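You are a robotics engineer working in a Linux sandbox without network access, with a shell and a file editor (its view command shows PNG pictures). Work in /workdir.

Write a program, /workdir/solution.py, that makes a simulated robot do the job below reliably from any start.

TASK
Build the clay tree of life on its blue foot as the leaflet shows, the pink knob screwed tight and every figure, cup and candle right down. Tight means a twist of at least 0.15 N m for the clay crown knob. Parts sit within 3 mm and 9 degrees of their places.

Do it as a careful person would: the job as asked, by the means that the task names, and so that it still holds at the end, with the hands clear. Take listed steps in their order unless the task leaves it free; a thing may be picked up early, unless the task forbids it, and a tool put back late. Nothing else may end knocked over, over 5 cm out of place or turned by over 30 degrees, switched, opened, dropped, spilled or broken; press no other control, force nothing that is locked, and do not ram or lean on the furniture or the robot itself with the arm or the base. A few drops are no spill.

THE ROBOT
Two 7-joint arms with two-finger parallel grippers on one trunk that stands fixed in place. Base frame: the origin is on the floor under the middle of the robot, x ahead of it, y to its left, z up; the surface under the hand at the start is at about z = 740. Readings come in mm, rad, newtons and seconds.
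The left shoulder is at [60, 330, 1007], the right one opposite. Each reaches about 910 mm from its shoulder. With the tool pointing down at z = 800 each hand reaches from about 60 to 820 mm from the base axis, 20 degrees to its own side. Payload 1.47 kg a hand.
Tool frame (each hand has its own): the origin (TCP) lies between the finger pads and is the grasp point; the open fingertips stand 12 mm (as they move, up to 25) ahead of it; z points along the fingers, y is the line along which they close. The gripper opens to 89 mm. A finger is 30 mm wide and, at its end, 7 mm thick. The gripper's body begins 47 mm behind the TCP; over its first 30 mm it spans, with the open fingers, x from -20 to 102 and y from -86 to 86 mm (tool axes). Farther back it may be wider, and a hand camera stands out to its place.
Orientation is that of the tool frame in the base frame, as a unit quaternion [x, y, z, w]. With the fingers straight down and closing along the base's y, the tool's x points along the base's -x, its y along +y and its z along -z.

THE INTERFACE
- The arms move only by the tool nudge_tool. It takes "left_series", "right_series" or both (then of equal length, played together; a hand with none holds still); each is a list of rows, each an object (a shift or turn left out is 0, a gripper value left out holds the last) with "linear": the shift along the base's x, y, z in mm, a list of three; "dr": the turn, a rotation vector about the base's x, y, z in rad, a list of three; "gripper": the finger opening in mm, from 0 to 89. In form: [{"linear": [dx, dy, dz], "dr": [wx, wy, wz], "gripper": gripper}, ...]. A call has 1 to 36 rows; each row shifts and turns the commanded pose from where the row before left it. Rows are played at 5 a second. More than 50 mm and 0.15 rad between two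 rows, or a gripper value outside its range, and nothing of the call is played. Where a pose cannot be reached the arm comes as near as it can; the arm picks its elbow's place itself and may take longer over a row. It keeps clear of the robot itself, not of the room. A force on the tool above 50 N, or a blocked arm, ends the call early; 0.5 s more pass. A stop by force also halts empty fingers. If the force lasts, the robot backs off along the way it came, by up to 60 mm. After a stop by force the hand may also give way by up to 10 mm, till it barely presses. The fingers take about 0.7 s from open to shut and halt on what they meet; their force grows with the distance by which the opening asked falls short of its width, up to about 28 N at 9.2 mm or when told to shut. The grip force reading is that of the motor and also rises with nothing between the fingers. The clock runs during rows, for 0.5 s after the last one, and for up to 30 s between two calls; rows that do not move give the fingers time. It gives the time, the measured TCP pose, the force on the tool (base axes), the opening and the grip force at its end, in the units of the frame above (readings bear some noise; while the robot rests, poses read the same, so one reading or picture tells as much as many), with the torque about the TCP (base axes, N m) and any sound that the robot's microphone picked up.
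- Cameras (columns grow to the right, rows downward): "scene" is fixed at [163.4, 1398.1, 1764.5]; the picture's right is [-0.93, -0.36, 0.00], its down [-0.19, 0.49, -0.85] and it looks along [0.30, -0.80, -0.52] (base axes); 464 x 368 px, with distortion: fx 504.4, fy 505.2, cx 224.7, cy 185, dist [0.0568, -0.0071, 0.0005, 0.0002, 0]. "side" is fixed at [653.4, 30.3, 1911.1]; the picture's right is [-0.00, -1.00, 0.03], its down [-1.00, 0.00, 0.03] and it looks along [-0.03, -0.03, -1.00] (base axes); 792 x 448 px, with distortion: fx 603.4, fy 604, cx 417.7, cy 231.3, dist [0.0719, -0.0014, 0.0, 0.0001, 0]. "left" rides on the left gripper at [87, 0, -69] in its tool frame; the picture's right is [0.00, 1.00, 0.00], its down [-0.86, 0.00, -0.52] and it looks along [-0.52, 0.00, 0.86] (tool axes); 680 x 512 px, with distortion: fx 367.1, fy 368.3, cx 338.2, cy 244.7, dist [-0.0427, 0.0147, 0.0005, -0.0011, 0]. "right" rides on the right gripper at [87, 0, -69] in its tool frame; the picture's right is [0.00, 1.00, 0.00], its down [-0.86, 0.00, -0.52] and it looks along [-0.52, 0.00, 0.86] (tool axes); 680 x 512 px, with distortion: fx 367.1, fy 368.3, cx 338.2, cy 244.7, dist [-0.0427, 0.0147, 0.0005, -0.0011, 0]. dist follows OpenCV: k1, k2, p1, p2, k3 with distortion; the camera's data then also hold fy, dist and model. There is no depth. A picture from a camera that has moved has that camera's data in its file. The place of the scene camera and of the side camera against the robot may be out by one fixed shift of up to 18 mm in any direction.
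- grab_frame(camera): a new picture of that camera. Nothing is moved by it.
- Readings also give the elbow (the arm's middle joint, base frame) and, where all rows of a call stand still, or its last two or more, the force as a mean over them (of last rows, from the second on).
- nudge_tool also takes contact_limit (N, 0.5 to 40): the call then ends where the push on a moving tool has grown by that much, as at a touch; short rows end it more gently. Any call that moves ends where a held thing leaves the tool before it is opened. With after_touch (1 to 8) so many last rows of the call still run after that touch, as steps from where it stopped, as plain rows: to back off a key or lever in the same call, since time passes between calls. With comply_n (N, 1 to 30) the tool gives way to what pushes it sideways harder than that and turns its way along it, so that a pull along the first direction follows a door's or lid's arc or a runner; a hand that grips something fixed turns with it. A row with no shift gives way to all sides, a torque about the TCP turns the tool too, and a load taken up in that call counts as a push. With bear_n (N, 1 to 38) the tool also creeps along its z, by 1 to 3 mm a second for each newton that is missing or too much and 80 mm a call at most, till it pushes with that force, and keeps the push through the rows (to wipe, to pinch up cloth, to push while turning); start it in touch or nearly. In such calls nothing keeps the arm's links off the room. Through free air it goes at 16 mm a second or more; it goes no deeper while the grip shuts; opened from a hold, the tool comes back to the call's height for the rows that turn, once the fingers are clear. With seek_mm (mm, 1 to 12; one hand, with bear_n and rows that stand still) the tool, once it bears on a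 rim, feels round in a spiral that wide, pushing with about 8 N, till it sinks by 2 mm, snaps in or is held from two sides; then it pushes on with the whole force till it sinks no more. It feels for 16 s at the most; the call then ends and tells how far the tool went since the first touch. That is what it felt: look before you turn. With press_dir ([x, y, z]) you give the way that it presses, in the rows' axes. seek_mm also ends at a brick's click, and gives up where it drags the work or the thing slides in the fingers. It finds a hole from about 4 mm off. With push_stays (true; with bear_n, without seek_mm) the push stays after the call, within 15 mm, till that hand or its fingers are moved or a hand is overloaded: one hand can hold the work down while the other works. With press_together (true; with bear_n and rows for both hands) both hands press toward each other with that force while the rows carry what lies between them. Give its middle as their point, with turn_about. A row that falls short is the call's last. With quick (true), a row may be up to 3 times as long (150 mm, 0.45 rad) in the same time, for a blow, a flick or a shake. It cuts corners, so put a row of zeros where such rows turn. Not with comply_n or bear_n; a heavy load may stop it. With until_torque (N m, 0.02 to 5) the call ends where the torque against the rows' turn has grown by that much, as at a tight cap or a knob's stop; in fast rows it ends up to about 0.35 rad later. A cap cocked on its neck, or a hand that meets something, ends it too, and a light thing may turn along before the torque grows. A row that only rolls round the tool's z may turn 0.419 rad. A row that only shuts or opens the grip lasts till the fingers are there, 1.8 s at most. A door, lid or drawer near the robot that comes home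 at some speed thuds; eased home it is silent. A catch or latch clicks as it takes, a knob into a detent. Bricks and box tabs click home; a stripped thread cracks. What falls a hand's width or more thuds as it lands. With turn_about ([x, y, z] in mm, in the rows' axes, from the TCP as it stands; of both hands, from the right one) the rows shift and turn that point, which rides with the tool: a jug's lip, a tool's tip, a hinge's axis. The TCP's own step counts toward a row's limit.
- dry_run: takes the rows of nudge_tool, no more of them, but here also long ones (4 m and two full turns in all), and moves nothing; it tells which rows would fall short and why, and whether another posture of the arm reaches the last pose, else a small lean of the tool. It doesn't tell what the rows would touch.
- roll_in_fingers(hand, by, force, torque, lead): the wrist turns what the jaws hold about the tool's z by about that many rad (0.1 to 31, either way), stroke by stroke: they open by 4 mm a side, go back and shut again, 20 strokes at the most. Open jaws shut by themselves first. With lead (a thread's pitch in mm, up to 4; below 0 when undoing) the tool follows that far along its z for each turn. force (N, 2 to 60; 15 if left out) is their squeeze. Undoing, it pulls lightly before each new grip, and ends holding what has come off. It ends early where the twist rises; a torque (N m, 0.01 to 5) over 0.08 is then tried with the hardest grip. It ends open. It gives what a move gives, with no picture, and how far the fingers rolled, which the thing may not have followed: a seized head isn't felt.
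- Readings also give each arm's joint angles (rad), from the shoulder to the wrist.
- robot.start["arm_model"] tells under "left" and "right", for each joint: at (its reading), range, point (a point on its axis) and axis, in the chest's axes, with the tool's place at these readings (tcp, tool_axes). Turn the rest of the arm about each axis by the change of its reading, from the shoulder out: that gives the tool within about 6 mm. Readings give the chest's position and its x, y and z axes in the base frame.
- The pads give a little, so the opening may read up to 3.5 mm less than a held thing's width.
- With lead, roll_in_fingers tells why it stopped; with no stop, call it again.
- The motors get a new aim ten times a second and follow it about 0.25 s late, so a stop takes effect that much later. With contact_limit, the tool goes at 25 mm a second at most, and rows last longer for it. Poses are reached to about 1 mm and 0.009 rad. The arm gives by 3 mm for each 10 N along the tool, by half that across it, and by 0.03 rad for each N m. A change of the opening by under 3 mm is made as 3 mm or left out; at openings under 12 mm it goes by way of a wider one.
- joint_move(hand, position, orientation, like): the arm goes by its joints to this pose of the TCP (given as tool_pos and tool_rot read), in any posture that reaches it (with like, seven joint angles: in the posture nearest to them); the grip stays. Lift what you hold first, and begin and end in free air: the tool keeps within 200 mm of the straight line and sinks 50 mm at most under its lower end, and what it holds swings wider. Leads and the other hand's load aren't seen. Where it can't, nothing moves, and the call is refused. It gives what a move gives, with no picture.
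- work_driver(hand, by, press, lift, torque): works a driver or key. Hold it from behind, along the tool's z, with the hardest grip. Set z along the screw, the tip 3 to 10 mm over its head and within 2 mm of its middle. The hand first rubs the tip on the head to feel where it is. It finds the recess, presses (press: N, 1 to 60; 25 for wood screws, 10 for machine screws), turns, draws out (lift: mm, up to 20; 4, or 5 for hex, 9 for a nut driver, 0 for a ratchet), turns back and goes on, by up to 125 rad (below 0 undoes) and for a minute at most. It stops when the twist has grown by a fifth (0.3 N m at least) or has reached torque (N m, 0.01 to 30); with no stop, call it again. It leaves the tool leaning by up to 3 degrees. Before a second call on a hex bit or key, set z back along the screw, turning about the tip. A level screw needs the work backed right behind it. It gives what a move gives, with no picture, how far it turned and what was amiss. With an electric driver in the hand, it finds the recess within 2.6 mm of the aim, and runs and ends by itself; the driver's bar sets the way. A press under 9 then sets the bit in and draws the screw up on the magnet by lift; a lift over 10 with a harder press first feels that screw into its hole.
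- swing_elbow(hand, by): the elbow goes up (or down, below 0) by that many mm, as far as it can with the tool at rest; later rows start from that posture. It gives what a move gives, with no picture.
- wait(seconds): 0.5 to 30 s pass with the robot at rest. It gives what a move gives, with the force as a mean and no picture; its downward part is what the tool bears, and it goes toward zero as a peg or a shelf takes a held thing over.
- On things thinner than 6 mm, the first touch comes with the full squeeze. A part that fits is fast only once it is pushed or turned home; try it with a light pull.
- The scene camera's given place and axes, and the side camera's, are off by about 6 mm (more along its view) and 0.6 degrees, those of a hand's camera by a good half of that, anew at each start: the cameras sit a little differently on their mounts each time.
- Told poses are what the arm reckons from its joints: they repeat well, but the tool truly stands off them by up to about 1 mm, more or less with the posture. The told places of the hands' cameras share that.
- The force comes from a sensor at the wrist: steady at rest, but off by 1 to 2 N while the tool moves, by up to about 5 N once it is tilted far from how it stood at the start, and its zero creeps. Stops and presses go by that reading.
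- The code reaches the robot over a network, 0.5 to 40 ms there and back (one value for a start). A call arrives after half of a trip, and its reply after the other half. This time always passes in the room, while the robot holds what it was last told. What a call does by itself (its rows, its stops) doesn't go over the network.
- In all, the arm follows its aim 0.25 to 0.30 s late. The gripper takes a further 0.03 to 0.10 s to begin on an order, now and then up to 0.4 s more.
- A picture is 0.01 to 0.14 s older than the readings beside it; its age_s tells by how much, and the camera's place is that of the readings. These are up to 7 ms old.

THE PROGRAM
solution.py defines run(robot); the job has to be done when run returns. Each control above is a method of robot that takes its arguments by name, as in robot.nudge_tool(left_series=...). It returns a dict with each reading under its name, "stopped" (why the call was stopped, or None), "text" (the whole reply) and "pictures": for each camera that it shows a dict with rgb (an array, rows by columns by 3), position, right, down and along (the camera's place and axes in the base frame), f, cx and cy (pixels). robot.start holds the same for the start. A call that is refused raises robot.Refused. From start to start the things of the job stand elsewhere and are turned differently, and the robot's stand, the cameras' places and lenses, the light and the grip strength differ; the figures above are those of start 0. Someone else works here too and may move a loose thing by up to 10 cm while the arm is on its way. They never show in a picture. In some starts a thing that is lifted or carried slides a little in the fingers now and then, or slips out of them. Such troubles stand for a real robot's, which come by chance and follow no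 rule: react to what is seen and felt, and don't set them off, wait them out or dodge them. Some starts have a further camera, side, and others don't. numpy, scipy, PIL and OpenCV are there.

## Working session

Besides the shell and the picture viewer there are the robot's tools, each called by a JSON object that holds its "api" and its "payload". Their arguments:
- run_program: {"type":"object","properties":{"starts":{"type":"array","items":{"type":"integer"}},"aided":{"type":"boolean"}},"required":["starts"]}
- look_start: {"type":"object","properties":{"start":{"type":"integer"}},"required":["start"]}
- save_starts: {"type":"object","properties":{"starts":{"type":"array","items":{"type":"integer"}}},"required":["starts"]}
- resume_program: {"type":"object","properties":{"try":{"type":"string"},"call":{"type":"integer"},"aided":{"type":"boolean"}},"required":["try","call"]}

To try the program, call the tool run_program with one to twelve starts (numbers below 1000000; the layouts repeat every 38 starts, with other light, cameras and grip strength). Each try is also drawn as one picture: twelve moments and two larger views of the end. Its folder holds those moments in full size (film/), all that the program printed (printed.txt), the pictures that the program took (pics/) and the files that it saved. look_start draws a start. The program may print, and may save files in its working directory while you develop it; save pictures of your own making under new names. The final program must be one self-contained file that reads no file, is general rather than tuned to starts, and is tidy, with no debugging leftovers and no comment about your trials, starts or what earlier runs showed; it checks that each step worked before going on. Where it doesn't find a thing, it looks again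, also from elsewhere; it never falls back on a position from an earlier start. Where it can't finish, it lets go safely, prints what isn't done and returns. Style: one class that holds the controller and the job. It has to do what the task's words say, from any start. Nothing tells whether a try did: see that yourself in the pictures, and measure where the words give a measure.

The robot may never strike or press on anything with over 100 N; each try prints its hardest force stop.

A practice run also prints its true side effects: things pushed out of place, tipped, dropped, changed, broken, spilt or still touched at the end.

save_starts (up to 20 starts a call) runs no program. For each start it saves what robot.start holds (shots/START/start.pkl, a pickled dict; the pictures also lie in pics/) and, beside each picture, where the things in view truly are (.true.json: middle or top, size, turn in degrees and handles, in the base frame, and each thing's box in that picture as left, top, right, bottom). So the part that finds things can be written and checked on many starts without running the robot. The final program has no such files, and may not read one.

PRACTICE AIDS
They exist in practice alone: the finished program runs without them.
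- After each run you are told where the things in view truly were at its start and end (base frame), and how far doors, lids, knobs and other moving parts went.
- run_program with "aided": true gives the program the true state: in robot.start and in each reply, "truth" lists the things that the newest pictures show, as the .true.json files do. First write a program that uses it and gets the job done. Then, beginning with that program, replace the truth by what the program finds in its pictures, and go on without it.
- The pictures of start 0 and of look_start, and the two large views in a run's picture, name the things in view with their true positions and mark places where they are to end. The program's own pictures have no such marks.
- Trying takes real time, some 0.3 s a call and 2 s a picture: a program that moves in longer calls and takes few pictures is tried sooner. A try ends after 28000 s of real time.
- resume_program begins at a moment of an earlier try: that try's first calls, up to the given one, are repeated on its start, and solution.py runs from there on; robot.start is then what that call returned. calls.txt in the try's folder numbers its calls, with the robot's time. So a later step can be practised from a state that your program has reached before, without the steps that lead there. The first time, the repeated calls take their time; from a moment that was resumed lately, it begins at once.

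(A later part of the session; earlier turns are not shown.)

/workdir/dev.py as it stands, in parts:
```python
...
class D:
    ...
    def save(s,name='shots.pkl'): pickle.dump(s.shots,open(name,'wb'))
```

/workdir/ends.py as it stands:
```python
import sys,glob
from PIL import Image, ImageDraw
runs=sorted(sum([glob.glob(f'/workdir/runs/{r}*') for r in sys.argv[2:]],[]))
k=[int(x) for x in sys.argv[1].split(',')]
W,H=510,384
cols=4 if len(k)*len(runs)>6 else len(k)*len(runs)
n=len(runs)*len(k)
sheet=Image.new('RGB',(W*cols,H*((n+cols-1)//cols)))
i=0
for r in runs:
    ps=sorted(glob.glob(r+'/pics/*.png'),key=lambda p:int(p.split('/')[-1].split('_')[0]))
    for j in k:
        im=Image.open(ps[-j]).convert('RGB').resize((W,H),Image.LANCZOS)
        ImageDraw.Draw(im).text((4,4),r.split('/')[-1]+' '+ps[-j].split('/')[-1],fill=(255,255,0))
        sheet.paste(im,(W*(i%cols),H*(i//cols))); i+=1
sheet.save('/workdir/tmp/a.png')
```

View /workdir/tmp/a.png

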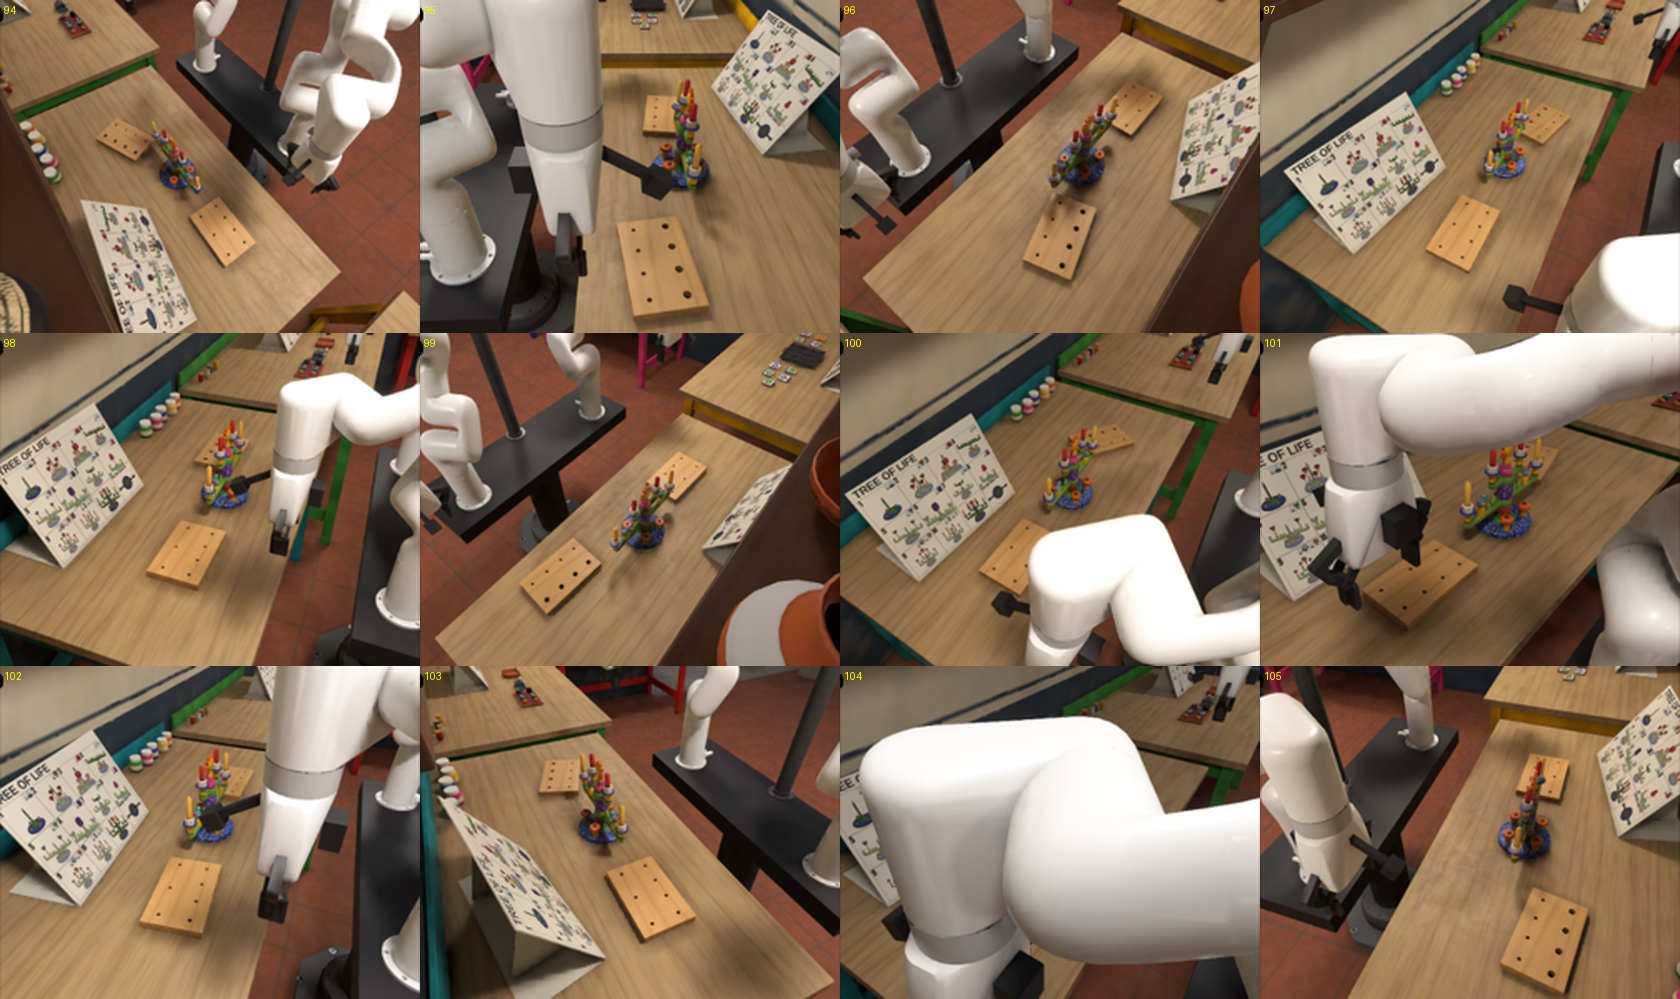

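{"api": "run_program", "payload": {"starts": [106,107,108,109,110,111,112,113,114,115]}}

```text
start 106: the program ran to its end; ended at 2295 s after 1412 calls; force stops 0; side effects: none; picture: runs/033_start106/film.png
truly, at the start (base frame, mm): short trunk bead middle [478.0, -386.0, 751.0], turned 167.0 degrees; wide clay bough middle [452.0, -138.0, 765.0], turned -82.0 degrees; tall trunk bead middle [730.0, -236.0, 762.0], turned 2.0 degrees; narrow clay bough middle [440.0, 136.0, 764.0], turned -170.0 degrees; clay marigold middle [522.0, 358.0, 759.0], turned 163.0 degrees; clay candle cup middle [545.0, -222.0, 758.0], turned -146.0 degrees; long candle middle [704.0, -379.0, 783.0], turned -112.0 degrees; clay marigold middle [511.0, 54.0, 759.0], turned -3.0 degrees; clay candle cup middle [616.0, -404.0, 767.0], turned -112.0 degrees; long candle middle [683.0, -431.0, 783.0], turned -112.0 degrees; clay marigold middle [694.0, 330.0, 759.0], turned 27.0 degrees; clay candle cup middle [595.0, -456.0, 767.0], turned -112.0 degrees; short candle middle [662.0, -483.0, 773.0], turned -112.0 degrees; clay marigold middle [786.0, 184.0, 754.0], turned -65.0 degrees; clay candle cup middle [574.0, -508.0, 767.0], turned -112.0 degrees; short candle middle [641.0, -535.0, 773.0], turned -112.0 degrees
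truly, at the end (base frame, mm): short trunk bead middle [601.0, -100.0, 787.0], turned -45.0 degrees; wide clay bough middle [600.0, -100.0, 823.0], turned 90.0 degrees; tall trunk bead middle [600.0, -100.0, 844.0], turned 135.0 degrees; narrow clay bough middle [600.0, -100.0, 890.0], turned -91.0 degrees; clay marigold middle [639.0, -139.0, 782.0], turned 149.0 degrees; clay candle cup middle [599.0, -157.0, 919.0], turned 4.0 degrees; long candle middle [601.0, 45.0, 895.0], turned -113.0 degrees; clay marigold middle [640.0, -61.0, 782.0], turned -150.0 degrees; clay candle cup middle [601.0, 45.0, 853.0], turned -26.0 degrees; long candle middle [600.0, -244.0, 895.0], turned -13.0 degrees; clay marigold middle [561.0, -61.0, 782.0], turned -91.0 degrees; clay candle cup middle [602.0, -43.0, 919.0], turned 0.0 degrees; short candle middle [599.0, -156.0, 951.0], turned -7.0 degrees; clay marigold middle [561.0, -139.0, 782.0], turned -30.0 degrees; clay candle cup middle [600.0, -245.0, 853.0], turned 140.0 degrees; short candle middle [602.0, -42.0, 951.0], turned -32.0 degrees
far right marigold: the marigold can't be set down as it is held
far right marigold: the marigold can't be set down as it is held
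far right marigold: the marigold can't be set down as it is held
The tree is built.

start 107: the program ran to its end; ended at 1739 s after 1101 calls; force stops 0; side effects: none; picture: runs/033_start107/film.png
truly, at the start (base frame, mm): short trunk bead middle [496.0, -155.0, 751.0], turned 90.0 degrees; wide clay bough middle [335.0, 100.0, 765.0], turned -90.0 degrees; tall trunk bead middle [419.0, -206.0, 762.0], turned -82.0 degrees; narrow clay bough middle [350.0, 348.0, 764.0], turned -52.0 degrees; clay marigold middle [422.0, 234.0, 759.0], turned 27.0 degrees; clay candle cup middle [594.0, -119.0, 767.0], turned -96.0 degrees; long candle middle [666.0, -126.0, 783.0], turned -96.0 degrees; clay marigold middle [614.0, 336.0, 759.0], turned 49.0 degrees; clay candle cup middle [588.0, -174.0, 767.0], turned -96.0 degrees; long candle middle [660.0, -182.0, 783.0], turned -96.0 degrees; clay marigold middle [316.0, 473.0, 759.0], turned -133.0 degrees; clay candle cup middle [583.0, -230.0, 767.0], turned -96.0 degrees; short candle middle [654.0, -238.0, 773.0], turned -96.0 degrees; clay marigold middle [375.0, 479.0, 759.0], turned 80.0 degrees; clay candle cup middle [471.0, -345.0, 758.0], turned -91.0 degrees; short candle middle [648.0, -293.0, 773.0], turned -96.0 degrees
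truly, at the end (base frame, mm): short trunk bead middle [501.0, 100.0, 787.0], turned 130.0 degrees; wide clay bough middle [500.0, 100.0, 823.0], turned -90.0 degrees; tall trunk bead middle [501.0, 100.0, 844.0], turned -42.0 degrees; narrow clay bough middle [500.0, 100.0, 890.0], turned -90.0 degrees; clay marigold middle [539.0, 61.0, 782.0], turned 91.0 degrees; clay candle cup middle [501.0, 245.0, 853.0], turned -164.0 degrees; long candle middle [501.0, 244.0, 895.0], turned -137.0 degrees; clay marigold middle [540.0, 139.0, 782.0], turned -60.0 degrees; clay candle cup middle [501.0, -45.0, 853.0], turned 65.0 degrees; long candle middle [501.0, -45.0, 895.0], turned -75.0 degrees; clay marigold middle [462.0, 139.0, 782.0], turned -149.0 degrees; clay candle cup middle [500.0, 43.0, 919.0], turned 134.0 degrees; short candle middle [501.0, 158.0, 951.0], turned 38.0 degrees; clay marigold middle [461.0, 61.0, 782.0], turned 29.0 degrees; clay candle cup middle [500.0, 157.0, 919.0], turned -50.0 degrees; short candle middle [500.0, 44.0, 951.0], turned 40.0 degrees
far left marigold: the marigold has moved
far left marigold: the marigold is no longer where it was
The tree is built.

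start 108: the program ran to its end; ended at 1821 s after 1172 calls; force stops 0; side effects: none; picture: runs/033_start108/film.png
truly, at the start (base frame, mm): short trunk bead middle [497.0, -408.0, 751.0], turned 85.0 degrees; wide clay bough middle [424.0, -41.0, 765.0], turned 78.0 degrees; tall trunk bead middle [558.0, -448.0, 762.0], turned -96.0 degrees; narrow clay bough middle [416.0, 425.0, 764.0], turned 125.0 degrees; clay marigold middle [575.0, 216.0, 759.0], turned 151.0 degrees; clay candle cup middle [698.0, -105.0, 758.0], turned 94.0 degrees; long candle middle [654.0, -182.0, 783.0], turned -91.0 degrees; clay marigold middle [561.0, 561.0, 751.0], turned 177.0 degrees; clay candle cup middle [582.0, -237.0, 767.0], turned -91.0 degrees; long candle middle [654.0, -238.0, 783.0], turned -91.0 degrees; clay marigold middle [373.0, 227.0, 759.0], turned 95.0 degrees; clay candle cup middle [581.0, -293.0, 767.0], turned -91.0 degrees; short candle middle [653.0, -294.0, 773.0], turned -91.0 degrees; clay marigold middle [681.0, 510.0, 759.0], turned -56.0 degrees; clay candle cup middle [581.0, -349.0, 767.0], turned -91.0 degrees; short candle middle [653.0, -350.0, 773.0], turned -91.0 degrees
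truly, at the end (base frame, mm): short trunk bead middle [600.0, 50.0, 787.0], turned -111.0 degrees; wide clay bough middle [600.0, 50.0, 823.0], turned -90.0 degrees; tall trunk bead middle [600.0, 50.0, 844.0], turned 80.0 degrees; narrow clay bough middle [600.0, 50.0, 890.0], turned -90.0 degrees; clay marigold middle [560.0, 89.0, 782.0], turned 179.0 degrees; clay candle cup middle [600.0, 194.0, 853.0], turned 66.0 degrees; long candle middle [600.0, 194.0, 895.0], turned -107.0 degrees; clay marigold middle [561.0, 11.0, 782.0], turned -61.0 degrees; clay candle cup middle [600.0, -95.0, 853.0], turned 156.0 degrees; long candle middle [601.0, -95.0, 895.0], turned -85.0 degrees; clay marigold middle [638.0, 89.0, 782.0], turned -30.0 degrees; clay candle cup middle [600.0, 107.0, 919.0], turned -63.0 degrees; short candle middle [600.0, -6.0, 951.0], turned 41.0 degrees; clay marigold middle [639.0, 11.0, 782.0], turned -59.0 degrees; clay candle cup middle [600.0, -7.0, 919.0], turned -27.0 degrees; short candle middle [600.0, 107.0, 951.0], turned -103.0 degrees
The tree is built.

start 109: the program ran to its end; ended at 1781 s after 1098 calls; force stops 0; side effects: none; picture: runs/033_start109/film.png
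truly, at the start (base frame, mm): short trunk bead middle [453.0, -216.0, 751.0], turned -71.0 degrees; wide clay bough middle [440.0, 38.0, 765.0], turned -89.0 degrees; tall trunk bead middle [442.0, -322.0, 762.0], turned -108.0 degrees; narrow clay bough middle [437.0, 334.0, 764.0], turned 100.0 degrees; clay marigold middle [516.0, 140.0, 759.0], turned 0.0 degrees; clay candle cup middle [566.0, -170.0, 767.0], turned -64.0 degrees; long candle middle [631.0, -138.0, 783.0], turned -64.0 degrees; clay marigold middle [702.0, 454.0, 759.0], turned 53.0 degrees; clay candle cup middle [591.0, -220.0, 767.0], turned -64.0 degrees; long candle middle [656.0, -188.0, 783.0], turned -64.0 degrees; clay marigold middle [523.0, 485.0, 759.0], turned -164.0 degrees; clay candle cup middle [616.0, -270.0, 767.0], turned -64.0 degrees; short candle middle [680.0, -238.0, 773.0], turned -64.0 degrees; clay marigold middle [375.0, 16.0, 759.0], turned 36.0 degrees; clay candle cup middle [640.0, -320.0, 767.0], turned -64.0 degrees; short candle middle [705.0, -289.0, 773.0], turned -64.0 degrees
truly, at the end (base frame, mm): short trunk bead middle [600.0, 0.0, 787.0], turned 56.0 degrees; wide clay bough middle [600.0, 0.0, 823.0], turned -90.0 degrees; tall trunk bead middle [600.0, 0.0, 844.0], turned -83.0 degrees; narrow clay bough middle [600.0, 0.0, 890.0], turned -88.0 degrees; clay marigold middle [639.0, -39.0, 782.0], turned 30.0 degrees; clay candle cup middle [601.0, 146.0, 853.0], turned -58.0 degrees; long candle middle [599.0, -145.0, 895.0], turned -159.0 degrees; clay marigold middle [561.0, -39.0, 782.0], turned 30.0 degrees; clay candle cup middle [602.0, -57.0, 919.0], turned -13.0 degrees; long candle middle [601.0, 146.0, 895.0], turned -105.0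 degrees; clay marigold middle [561.0, 39.0, 782.0], turned 119.0 degrees; clay candle cup middle [599.0, -145.0, 853.0], turned 2.0 degrees; short candle middle [602.0, -56.0, 951.0], turned 23.0 degrees; clay marigold middle [639.0, 39.0, 782.0], turned -89.0 degrees; clay candle cup middle [598.0, 57.0, 919.0], turned -92.0 degrees; short candle middle [598.0, 58.0, 951.0], turned -73.0 degrees
near left marigold: the marigold has moved
The tree is built.

start 110: the program ran to its end; ended at 1728 s after 1095 calls; force stops 0; side effects: none; picture: runs/033_start110/film.png
truly, at the start (base frame, mm): short trunk bead middle [581.0, -299.0, 751.0], turned -74.0 degrees; wide clay bough middle [364.0, -147.0, 765.0], turned -97.0 degrees; tall trunk bead middle [357.0, -443.0, 762.0], turned 118.0 degrees; narrow clay bough middle [461.0, 364.0, 764.0], turned -15.0 degrees; clay marigold middle [357.0, 108.0, 759.0], turned 161.0 degrees; clay candle cup middle [525.0, -419.0, 767.0], turned -78.0 degrees; long candle middle [596.0, -404.0, 783.0], turned -78.0 degrees; clay marigold middle [675.0, 130.0, 759.0], turned 173.0 degrees; clay candle cup middle [537.0, -474.0, 767.0], turned -78.0 degrees; long candle middle [608.0, -458.0, 783.0], turned -78.0 degrees; clay marigold middle [658.0, -29.0, 759.0], turned 164.0 degrees; clay candle cup middle [549.0, -528.0, 767.0], turned -78.0 degrees; short candle middle [620.0, -513.0, 773.0], turned -78.0 degrees; clay marigold middle [671.0, -205.0, 759.0], turned -56.0 degrees; clay candle cup middle [561.0, -583.0, 767.0], turned -78.0 degrees; short candle middle [631.0, -568.0, 773.0], turned -78.0 degrees
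truly, at the end (base frame, mm): short trunk bead middle [550.0, -150.0, 787.0], turned 43.0 degrees; wide clay bough middle [550.0, -150.0, 823.0], turned -90.0 degrees; tall trunk bead middle [551.0, -150.0, 844.0], turned -166.0 degrees; narrow clay bough middle [550.0, -150.0, 890.0], turned -90.0 degrees; clay marigold middle [511.0, -111.0, 782.0], turned 120.0 degrees; clay candle cup middle [550.0, -295.0, 853.0], turned -135.0 degrees; long candle middle [552.0, -5.0, 895.0], turned -138.0 degrees; clay marigold middle [511.0, -188.0, 782.0], turned -150.0 degrees; clay candle cup middle [550.0, -94.0, 919.0], turned 107.0 degrees; long candle middle [550.0, -296.0, 895.0], turned -133.0 degrees; clay marigold middle [589.0, -189.0, 782.0], turned -151.0 degrees; clay candle cup middle [550.0, -207.0, 919.0], turned 159.0 degrees; short candle middle [550.0, -207.0, 951.0], turned -130.0 degrees; clay marigold middle [589.0, -111.0, 782.0], turned 180.0 degrees; clay candle cup middle [551.0, -5.0, 853.0], turned -2.0 degrees; short candle middle [550.0, -94.0, 951.0], turned -148.0 degrees
The tree is built.

start 111: the program ran to its end; ended at 1763 s after 1081 calls; force stops 0; side effects: none; picture: runs/033_start111/film.png
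truly, at the start (base frame, mm): short trunk bead middle [405.0, -433.0, 751.0], turned -117.0 degrees; wide clay bough middle [268.0, -67.0, 765.0], turned -96.0 degrees; tall trunk bead middle [319.0, -485.0, 762.0], turned 88.0 degrees; narrow clay bough middle [277.0, 201.0, 764.0], turned -97.0 degrees; clay marigold middle [332.0, 433.0, 759.0], turned 5.0 degrees; clay candle cup middle [391.0, -173.0, 767.0], turned -94.0 degrees; long candle middle [462.0, -178.0, 783.0], turned -94.0 degrees; clay marigold middle [596.0, 267.0, 751.0], turned 86.0 degrees; clay candle cup middle [387.0, -229.0, 767.0], turned -94.0 degrees; long candle middle [458.0, -234.0, 783.0], turned -94.0 degrees; clay marigold middle [568.0, 229.0, 759.0], turned -68.0 degrees; clay candle cup middle [383.0, -284.0, 767.0], turned -94.0 degrees; short candle middle [454.0, -290.0, 773.0], turned -94.0 degrees; clay marigold middle [275.0, 377.0, 759.0], turned -11.0 degrees; clay candle cup middle [379.0, -340.0, 767.0], turned -94.0 degrees; short candle middle [451.0, -345.0, 773.0], turned -94.0 degrees
truly, at the end (base frame, mm): short trunk bead middle [450.0, -51.0, 787.0], turned -174.0 degrees; wide clay bough middle [450.0, -50.0, 823.0], turned -90.0 degrees; tall trunk bead middle [450.0, -50.0, 844.0], turned -91.0 degrees; narrow clay bough middle [451.0, -50.0, 890.0], turned -90.0 degrees; clay marigold middle [490.0, -11.0, 782.0], turned -150.0 degrees; clay candle cup middle [450.0, -195.0, 853.0], turned -33.0 degrees; long candle middle [450.0, -196.0, 895.0], turned -8.0 degrees; clay marigold middle [411.0, -89.0, 782.0], turned -60.0 degrees; clay candle cup middle [451.0, 94.0, 853.0], turned 146.0 degrees; long candle middle [451.0, 94.0, 895.0], turned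 -88.0 degrees; clay marigold middle [489.0, -89.0, 782.0], turned 29.0 degrees; clay candle cup middle [451.0, 7.0, 919.0], turned -174.0 degrees; short candle middle [451.0, 8.0, 951.0], turned -18.0 degrees; clay marigold middle [412.0, -11.0, 782.0], turned 0.0 degrees; clay candle cup middle [451.0, -107.0, 919.0], turned -62.0 degrees; short candle middle [451.0, -108.0, 951.0], turned -151.0 degrees
The tree is built.

start 112: the program ran to its end; ended at 1720 s after 1108 calls; force stops 0; side effects: none; picture: runs/033_start112/film.png
truly, at the start (base frame, mm): short trunk bead middle [382.0, 5.0, 751.0], turned -16.0 degrees; wide clay bough middle [447.0, -50.0, 765.0], turned -89.0 degrees; tall trunk bead middle [463.0, -317.0, 762.0], turned -99.0 degrees; narrow clay bough middle [422.0, 208.0, 764.0], turned 45.0 degrees; clay marigold middle [534.0, 459.0, 759.0], turned 107.0 degrees; clay candle cup middle [666.0, -192.0, 767.0], turned -78.0 degrees; long candle middle [737.0, -177.0, 783.0], turned -78.0 degrees; clay marigold middle [728.0, 65.0, 759.0], turned -12.0 degrees; clay candle cup middle [678.0, -247.0, 767.0], turned -78.0 degrees; long candle middle [748.0, -231.0, 783.0], turned -78.0 degrees; clay marigold middle [418.0, 311.0, 759.0], turned -108.0 degrees; clay candle cup middle [690.0, -301.0, 767.0], turned -78.0 degrees; short candle middle [760.0, -286.0, 773.0], turned -78.0 degrees; clay marigold middle [673.0, 116.0, 759.0], turned 94.0 degrees; clay candle cup middle [702.0, -356.0, 767.0], turned -78.0 degrees; short candle middle [772.0, -341.0, 773.0], turned -78.0 degrees
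truly, at the end (base frame, mm): short trunk bead middle [600.0, -1.0, 787.0], turned 0.0 degrees; wide clay bough middle [600.0, 0.0, 823.0], turned -90.0 degrees; tall trunk bead middle [600.0, -1.0, 844.0], turned -37.0 degrees; narrow clay bough middle [600.0, 0.0, 890.0], turned 91.0 degrees; clay marigold middle [639.0, 39.0, 782.0], turned -30.0 degrees; clay candle cup middle [601.0, 145.0, 853.0], turned 32.0 degrees; long candle middle [601.0, 145.0, 895.0], turned -85.0 degrees; clay marigold middle [639.0, -39.0, 782.0], turned 30.0 degrees; clay candle cup middle [599.0, -145.0, 853.0], turned -38.0 degrees; long candle middle [599.0, -145.0, 895.0], turned -41.0 degrees; clay marigold middle [561.0, 39.0, 782.0], turned -121.0 degrees; clay candle cup middle [601.0, -57.0, 919.0], turned 110.0 degrees; short candle middle [599.0, 58.0, 951.0], turned -24.0 degrees; clay marigold middle [561.0, -39.0, 782.0], turned 150.0 degrees; clay candle cup middle [599.0, 57.0, 919.0], turned -114.0 degrees; short candle middle [601.0, -56.0, 951.0], turned -43.0 degrees
The tree is built.

start 113: the program ran to its end; ended at 1818 s after 1185 calls; force stops 0; side effects: none; picture: runs/033_start113/film.png
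truly, at the start (base frame, mm): short trunk bead middle [772.0, -62.0, 751.0], turned 163.0 degrees; wide clay bough middle [436.0, -57.0, 765.0], turned 86.0 degrees; tall trunk bead middle [537.0, -208.0, 762.0], turned -129.0 degrees; narrow clay bough middle [435.0, 240.0, 764.0], turned -77.0 degrees; clay marigold middle [707.0, 126.0, 759.0], turned -22.0 degrees; clay candle cup middle [642.0, -258.0, 767.0], turned -83.0 degrees; long candle middle [713.0, -249.0, 783.0], turned -83.0 degrees; clay marigold middle [569.0, 151.0, 759.0], turned -43.0 degrees; clay candle cup middle [649.0, -313.0, 767.0], turned -83.0 degrees; long candle middle [720.0, -304.0, 783.0], turned -83.0 degrees; clay marigold middle [620.0, 445.0, 759.0], turned 0.0 degrees; clay candle cup middle [656.0, -369.0, 767.0], turned -83.0 degrees; short candle middle [728.0, -360.0, 773.0], turned -83.0 degrees; clay marigold middle [820.0, 224.0, 759.0], turned 167.0 degrees; clay candle cup middle [663.0, -424.0, 767.0], turned -83.0 degrees; short candle middle [735.0, -415.0, 773.0], turned -83.0 degrees
truly, at the end (base frame, mm): short trunk bead middle [651.0, 1.0, 787.0], turned -171.0 degrees; wide clay bough middle [650.0, 0.0, 823.0], turned 90.0 degrees; tall trunk bead middle [651.0, 0.0, 844.0], turned -108.0 degrees; narrow clay bough middle [650.0, 0.0, 890.0], turned -90.0 degrees; clay marigold middle [611.0, 39.0, 782.0], turned -30.0 degrees; clay candle cup middle [650.0, 145.0, 853.0], turned 14.0 degrees; long candle middle [649.0, -144.0, 895.0], turned -47.0 degrees; clay marigold middle [689.0, -39.0, 782.0], turned -30.0 degrees; clay candle cup middle [650.0, 57.0, 919.0], turned 16.0 degrees; long candle middle [650.0, 146.0, 895.0], turned 12.0 degrees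; clay marigold middle [689.0, 39.0, 782.0], turned 0.0 degrees; clay candle cup middle [649.0, -144.0, 853.0], turned 99.0 degrees; short candle middle [650.0, 57.0, 951.0], turned 57.0 degrees; clay marigold middle [611.0, -39.0, 782.0], turned 180.0 degrees; clay candle cup middle [650.0, -56.0, 919.0], turned -126.0 degrees; short candle middle [650.0, -56.0, 951.0], turned -13.0 degrees
sun: the sun has moved
The tree is built.

start 114: the program ran to its end; ended at 2701 s after 1761 calls; force stops 0; side effects: none; picture: runs/033_start114/film.png
truly, at the start (base frame, mm): short trunk bead middle [469.0, -371.0, 751.0], turned 129.0 degrees; wide clay bough middle [458.0, -130.0, 765.0], turned -101.0 degrees; tall trunk bead middle [450.0, -448.0, 762.0], turned -148.0 degrees; narrow clay bough middle [507.0, 252.0, 764.0], turned -96.0 degrees; clay marigold middle [770.0, 72.0, 759.0], turned 63.0 degrees; clay candle cup middle [749.0, -212.0, 754.0], turned 79.0 degrees; long candle middle [764.0, -271.0, 783.0], turned -116.0 degrees; clay marigold middle [541.0, -92.0, 759.0], turned 0.0 degrees; clay candle cup middle [675.0, -289.0, 767.0], turned -116.0 degrees; long candle middle [739.0, -321.0, 783.0], turned -116.0 degrees; clay marigold middle [463.0, 159.0, 751.0], turned -104.0 degrees; clay candle cup middle [650.0, -339.0, 767.0], turned -116.0 degrees; short candle middle [715.0, -371.0, 773.0], turned -116.0 degrees; clay marigold middle [595.0, 345.0, 759.0], turned -107.0 degrees; clay candle cup middle [625.0, -389.0, 767.0], turned -116.0 degrees; short candle middle [690.0, -421.0, 773.0], turned -116.0 degrees
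truly, at the end (base frame, mm): short trunk bead middle [650.0, -99.0, 787.0], turned -91.0 degrees; wide clay bough middle [650.0, -100.0, 823.0], turned 90.0 degrees; tall trunk bead middle [651.0, -100.0, 844.0], turned -109.0 degrees; narrow clay bough middle [650.0, -100.0, 890.0], turned 90.0 degrees; clay marigold middle [689.0, -139.0, 782.0], turned 120.0 degrees; clay candle cup middle [651.0, 45.0, 853.0], turned -7.0 degrees; long candle middle [649.0, -246.0, 895.0], turned 160.0 degrees; clay marigold middle [689.0, -61.0, 782.0], turned -30.0 degrees; clay candle cup middle [651.0, -157.0, 919.0], turned 116.0 degrees; long candle middle [651.0, 45.0, 895.0], turned -155.0 degrees; clay marigold middle [611.0, -139.0, 782.0], turned -119.0 degrees; clay candle cup middle [650.0, -43.0, 919.0], turned -144.0 degrees; short candle middle [650.0, -42.0, 951.0], turned -111.0 degrees; clay marigold middle [611.0, -61.0, 782.0], turned -60.0 degrees; clay candle cup middle [649.0, -246.0, 853.0], turned -116.0 degrees; short candle middle [650.0, -157.0, 951.0], turned -66.0 degrees
right bird: the right bird does not go in
right bird: the right bird does not go in
tall bead: the tall bead has moved
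tall bead: the tall bead has not been set down
narrow bough: the right hand fell short: stopped in row 6 (right hand): the held thing left the tool; the commanded pose is now the measured one
upper left candle: the short candle has moved
lower left candle: the long candle has moved
The tree is built.

start 115: the program ran to its end; ended at 1644 s after 1068 calls; force stops 0; side effects: none; picture: runs/033_start115/film.png
truly, at the start (base frame, mm): short trunk bead middle [733.0, -290.0, 751.0], turned -20.0 degrees; wide clay bough middle [363.0, -6.0, 765.0], turned 82.0 degrees; tall trunk bead middle [362.0, -285.0, 762.0], turned -164.0 degrees; narrow clay bough middle [380.0, 349.0, 764.0], turned 74.0 degrees; clay marigold middle [515.0, 447.0, 759.0], turned -146.0 degrees; clay candle cup middle [515.0, -254.0, 767.0], turned -99.0 degrees; long candle middle [586.0, -265.0, 783.0], turned -99.0 degrees; clay marigold middle [659.0, 107.0, 759.0], turned 169.0 degrees; clay candle cup middle [506.0, -309.0, 767.0], turned -99.0 degrees; long candle middle [577.0, -320.0, 783.0], turned -99.0 degrees; clay marigold middle [607.0, 108.0, 759.0], turned 92.0 degrees; clay candle cup middle [498.0, -364.0, 767.0], turned -99.0 degrees; short candle middle [569.0, -376.0, 773.0], turned -99.0 degrees; clay marigold middle [549.0, 86.0, 759.0], turned -62.0 degrees; clay candle cup middle [489.0, -420.0, 767.0], turned -99.0 degrees; short candle middle [560.0, -431.0, 773.0], turned -99.0 degrees
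truly, at the end (base frame, mm): short trunk bead middle [551.0, -51.0, 787.0], turned 4.0 degrees; wide clay bough middle [551.0, -50.0, 823.0], turned -90.0 degrees; tall trunk bead middle [550.0, -49.0, 844.0], turned -111.0 degrees; narrow clay bough middle [550.0, -50.0, 890.0], turned 88.0 degrees; clay marigold middle [511.0, -12.0, 782.0], turned 120.0 degrees; clay candle cup middle [549.0, -107.0, 919.0], turned 101.0 degrees; long candle middle [551.0, -196.0, 895.0], turned -142.0 degrees; clay marigold middle [589.0, -11.0, 782.0], turned 60.0 degrees; clay candle cup middle [552.0, 7.0, 919.0], turned -49.0 degrees; long candle middle [551.0, 96.0, 895.0], turned -103.0 degrees; clay marigold middle [511.0, -89.0, 782.0], turned 30.0 degrees; clay candle cup middle [550.0, -196.0, 853.0], turned -67.0 degrees; short candle middle [549.0, -107.0, 951.0], turned -179.0 degrees; clay marigold middle [589.0, -89.0, 782.0], turned 30.0 degrees; clay candle cup middle [551.0, 95.0, 853.0], turned -86.0 degrees; short candle middle [552.0, 7.0, 951.0], turned 19.0 degrees
short bead: the short bead has moved
short bead: the short bead is no longer where it was
The tree is built.
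```

```bash
cd /workdir
python3 ends.py 1,3 033_start
```

```text
(no output)
```

View /workdir/tmp/a.png

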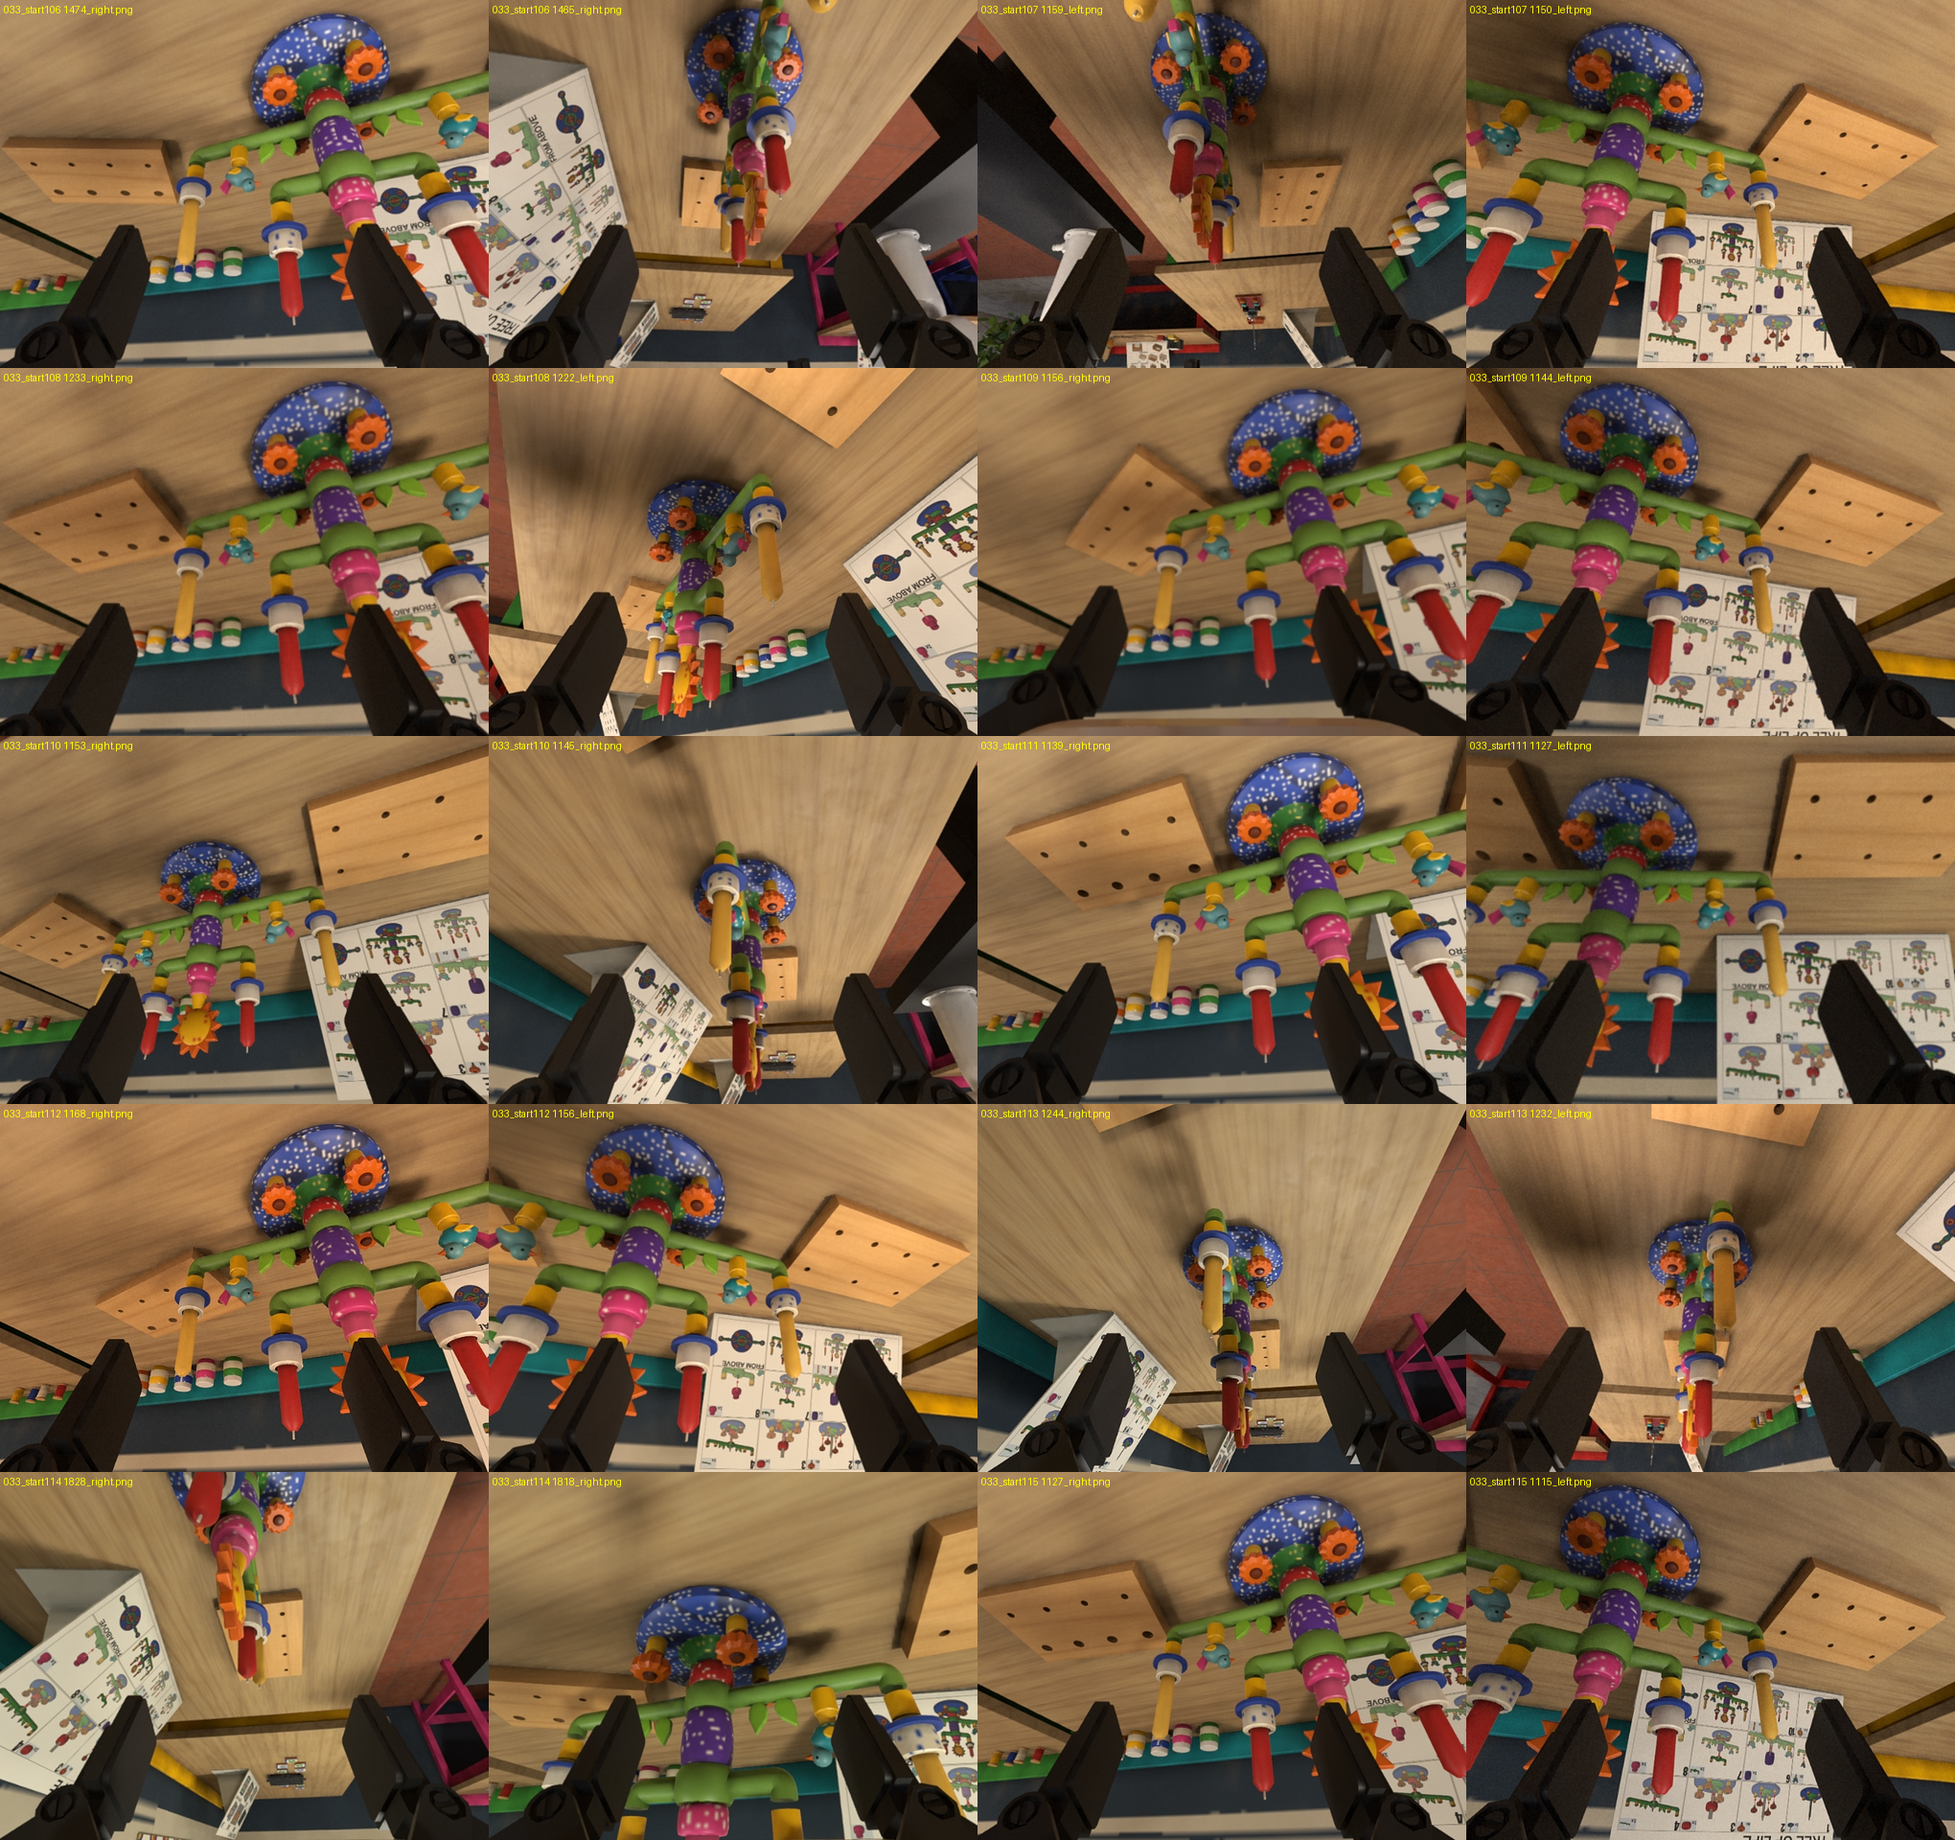

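```bash
cd /workdir && python3 ends.py 2,4,5,6 033_start113 033_start114; ls runs/033_start114/pics/*.png | sed 's/.*\///;s/.png//;s/_left/L/;s/_right/R/' | sort -n | awk '{n=$0+0} n>380 && n<1260' | tr '\n' ' '
```

```text
383L 397R 401R 405L 425R 429R 433L 445R 449R 454L 486R 491R 495R 504R 512R 516R 520L 538R 543R 547R 551R 555R 561R 569R 573R 577L 595R 601L 605L 610L 619L 623L 628R 639L 643L 647R 658L 662L 666R 679L 683L 687R 699L 703L 707R 720L 724L 728R 741L 758L 762L 767L 776L 781L 785R 798L 802L 806R 818L 822L 826R 838L 843L 847R 864L 868L 872R 888L 892L 896R 913L 925L 929L 934L 942L 958L 962L 967L 975L 979L 983R 1001L 1006L 1010L 1016L 1020L 1028L 1036L 1040L 1045R 1064L 1071R 1075R 1080R 1086R 1090R 1095R 1106R 1110R 1114R 1118R 1124R 1132R 1136R 1162R 1167R 1171R 1176R 1191L 1195L 1202R 1206R 1214R 1222R 1226R 1248R 1254R 1258R 
```

View /workdir/tmp/a.png

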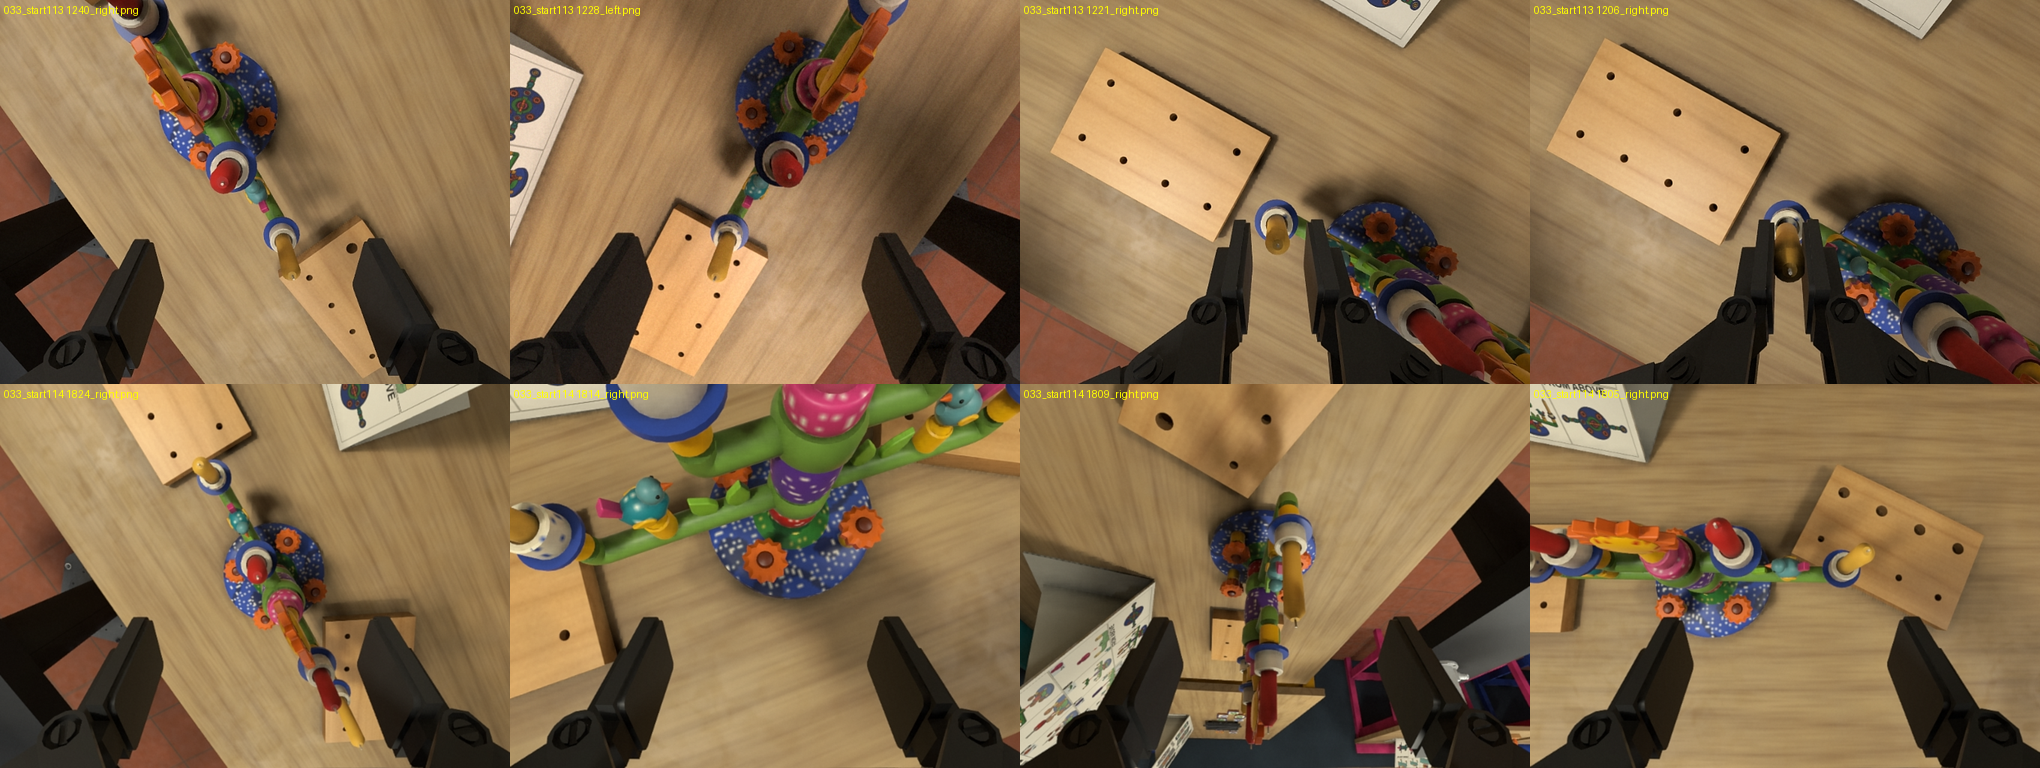

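```bash
cd /workdir && python3 - <<'EOF'
import glob
from PIL import Image, ImageDraw
ns=[610,623,628,647,767,785,934,983,1080,1090,1095,1106,1110,1114,1118,1124]
W,H=408,307
sheet=Image.new('RGB',(4*W,4*H))
for i,n in enumerate(ns):
    f=glob.glob(f'runs/033_start114/pics/{n}_*.png')[0]
    im=Image.open(f).convert('RGB').rotate(180).resize((W,H),Image.LANCZOS)
    ImageDraw.Draw(im).text((4,4),f.split('/')[-1],fill=(255,255,0)); sheet.paste(im,(W*(i%4),H*(i//4)))
sheet.save('tmp/a.png')
EOF
```

```text
(no output)
```

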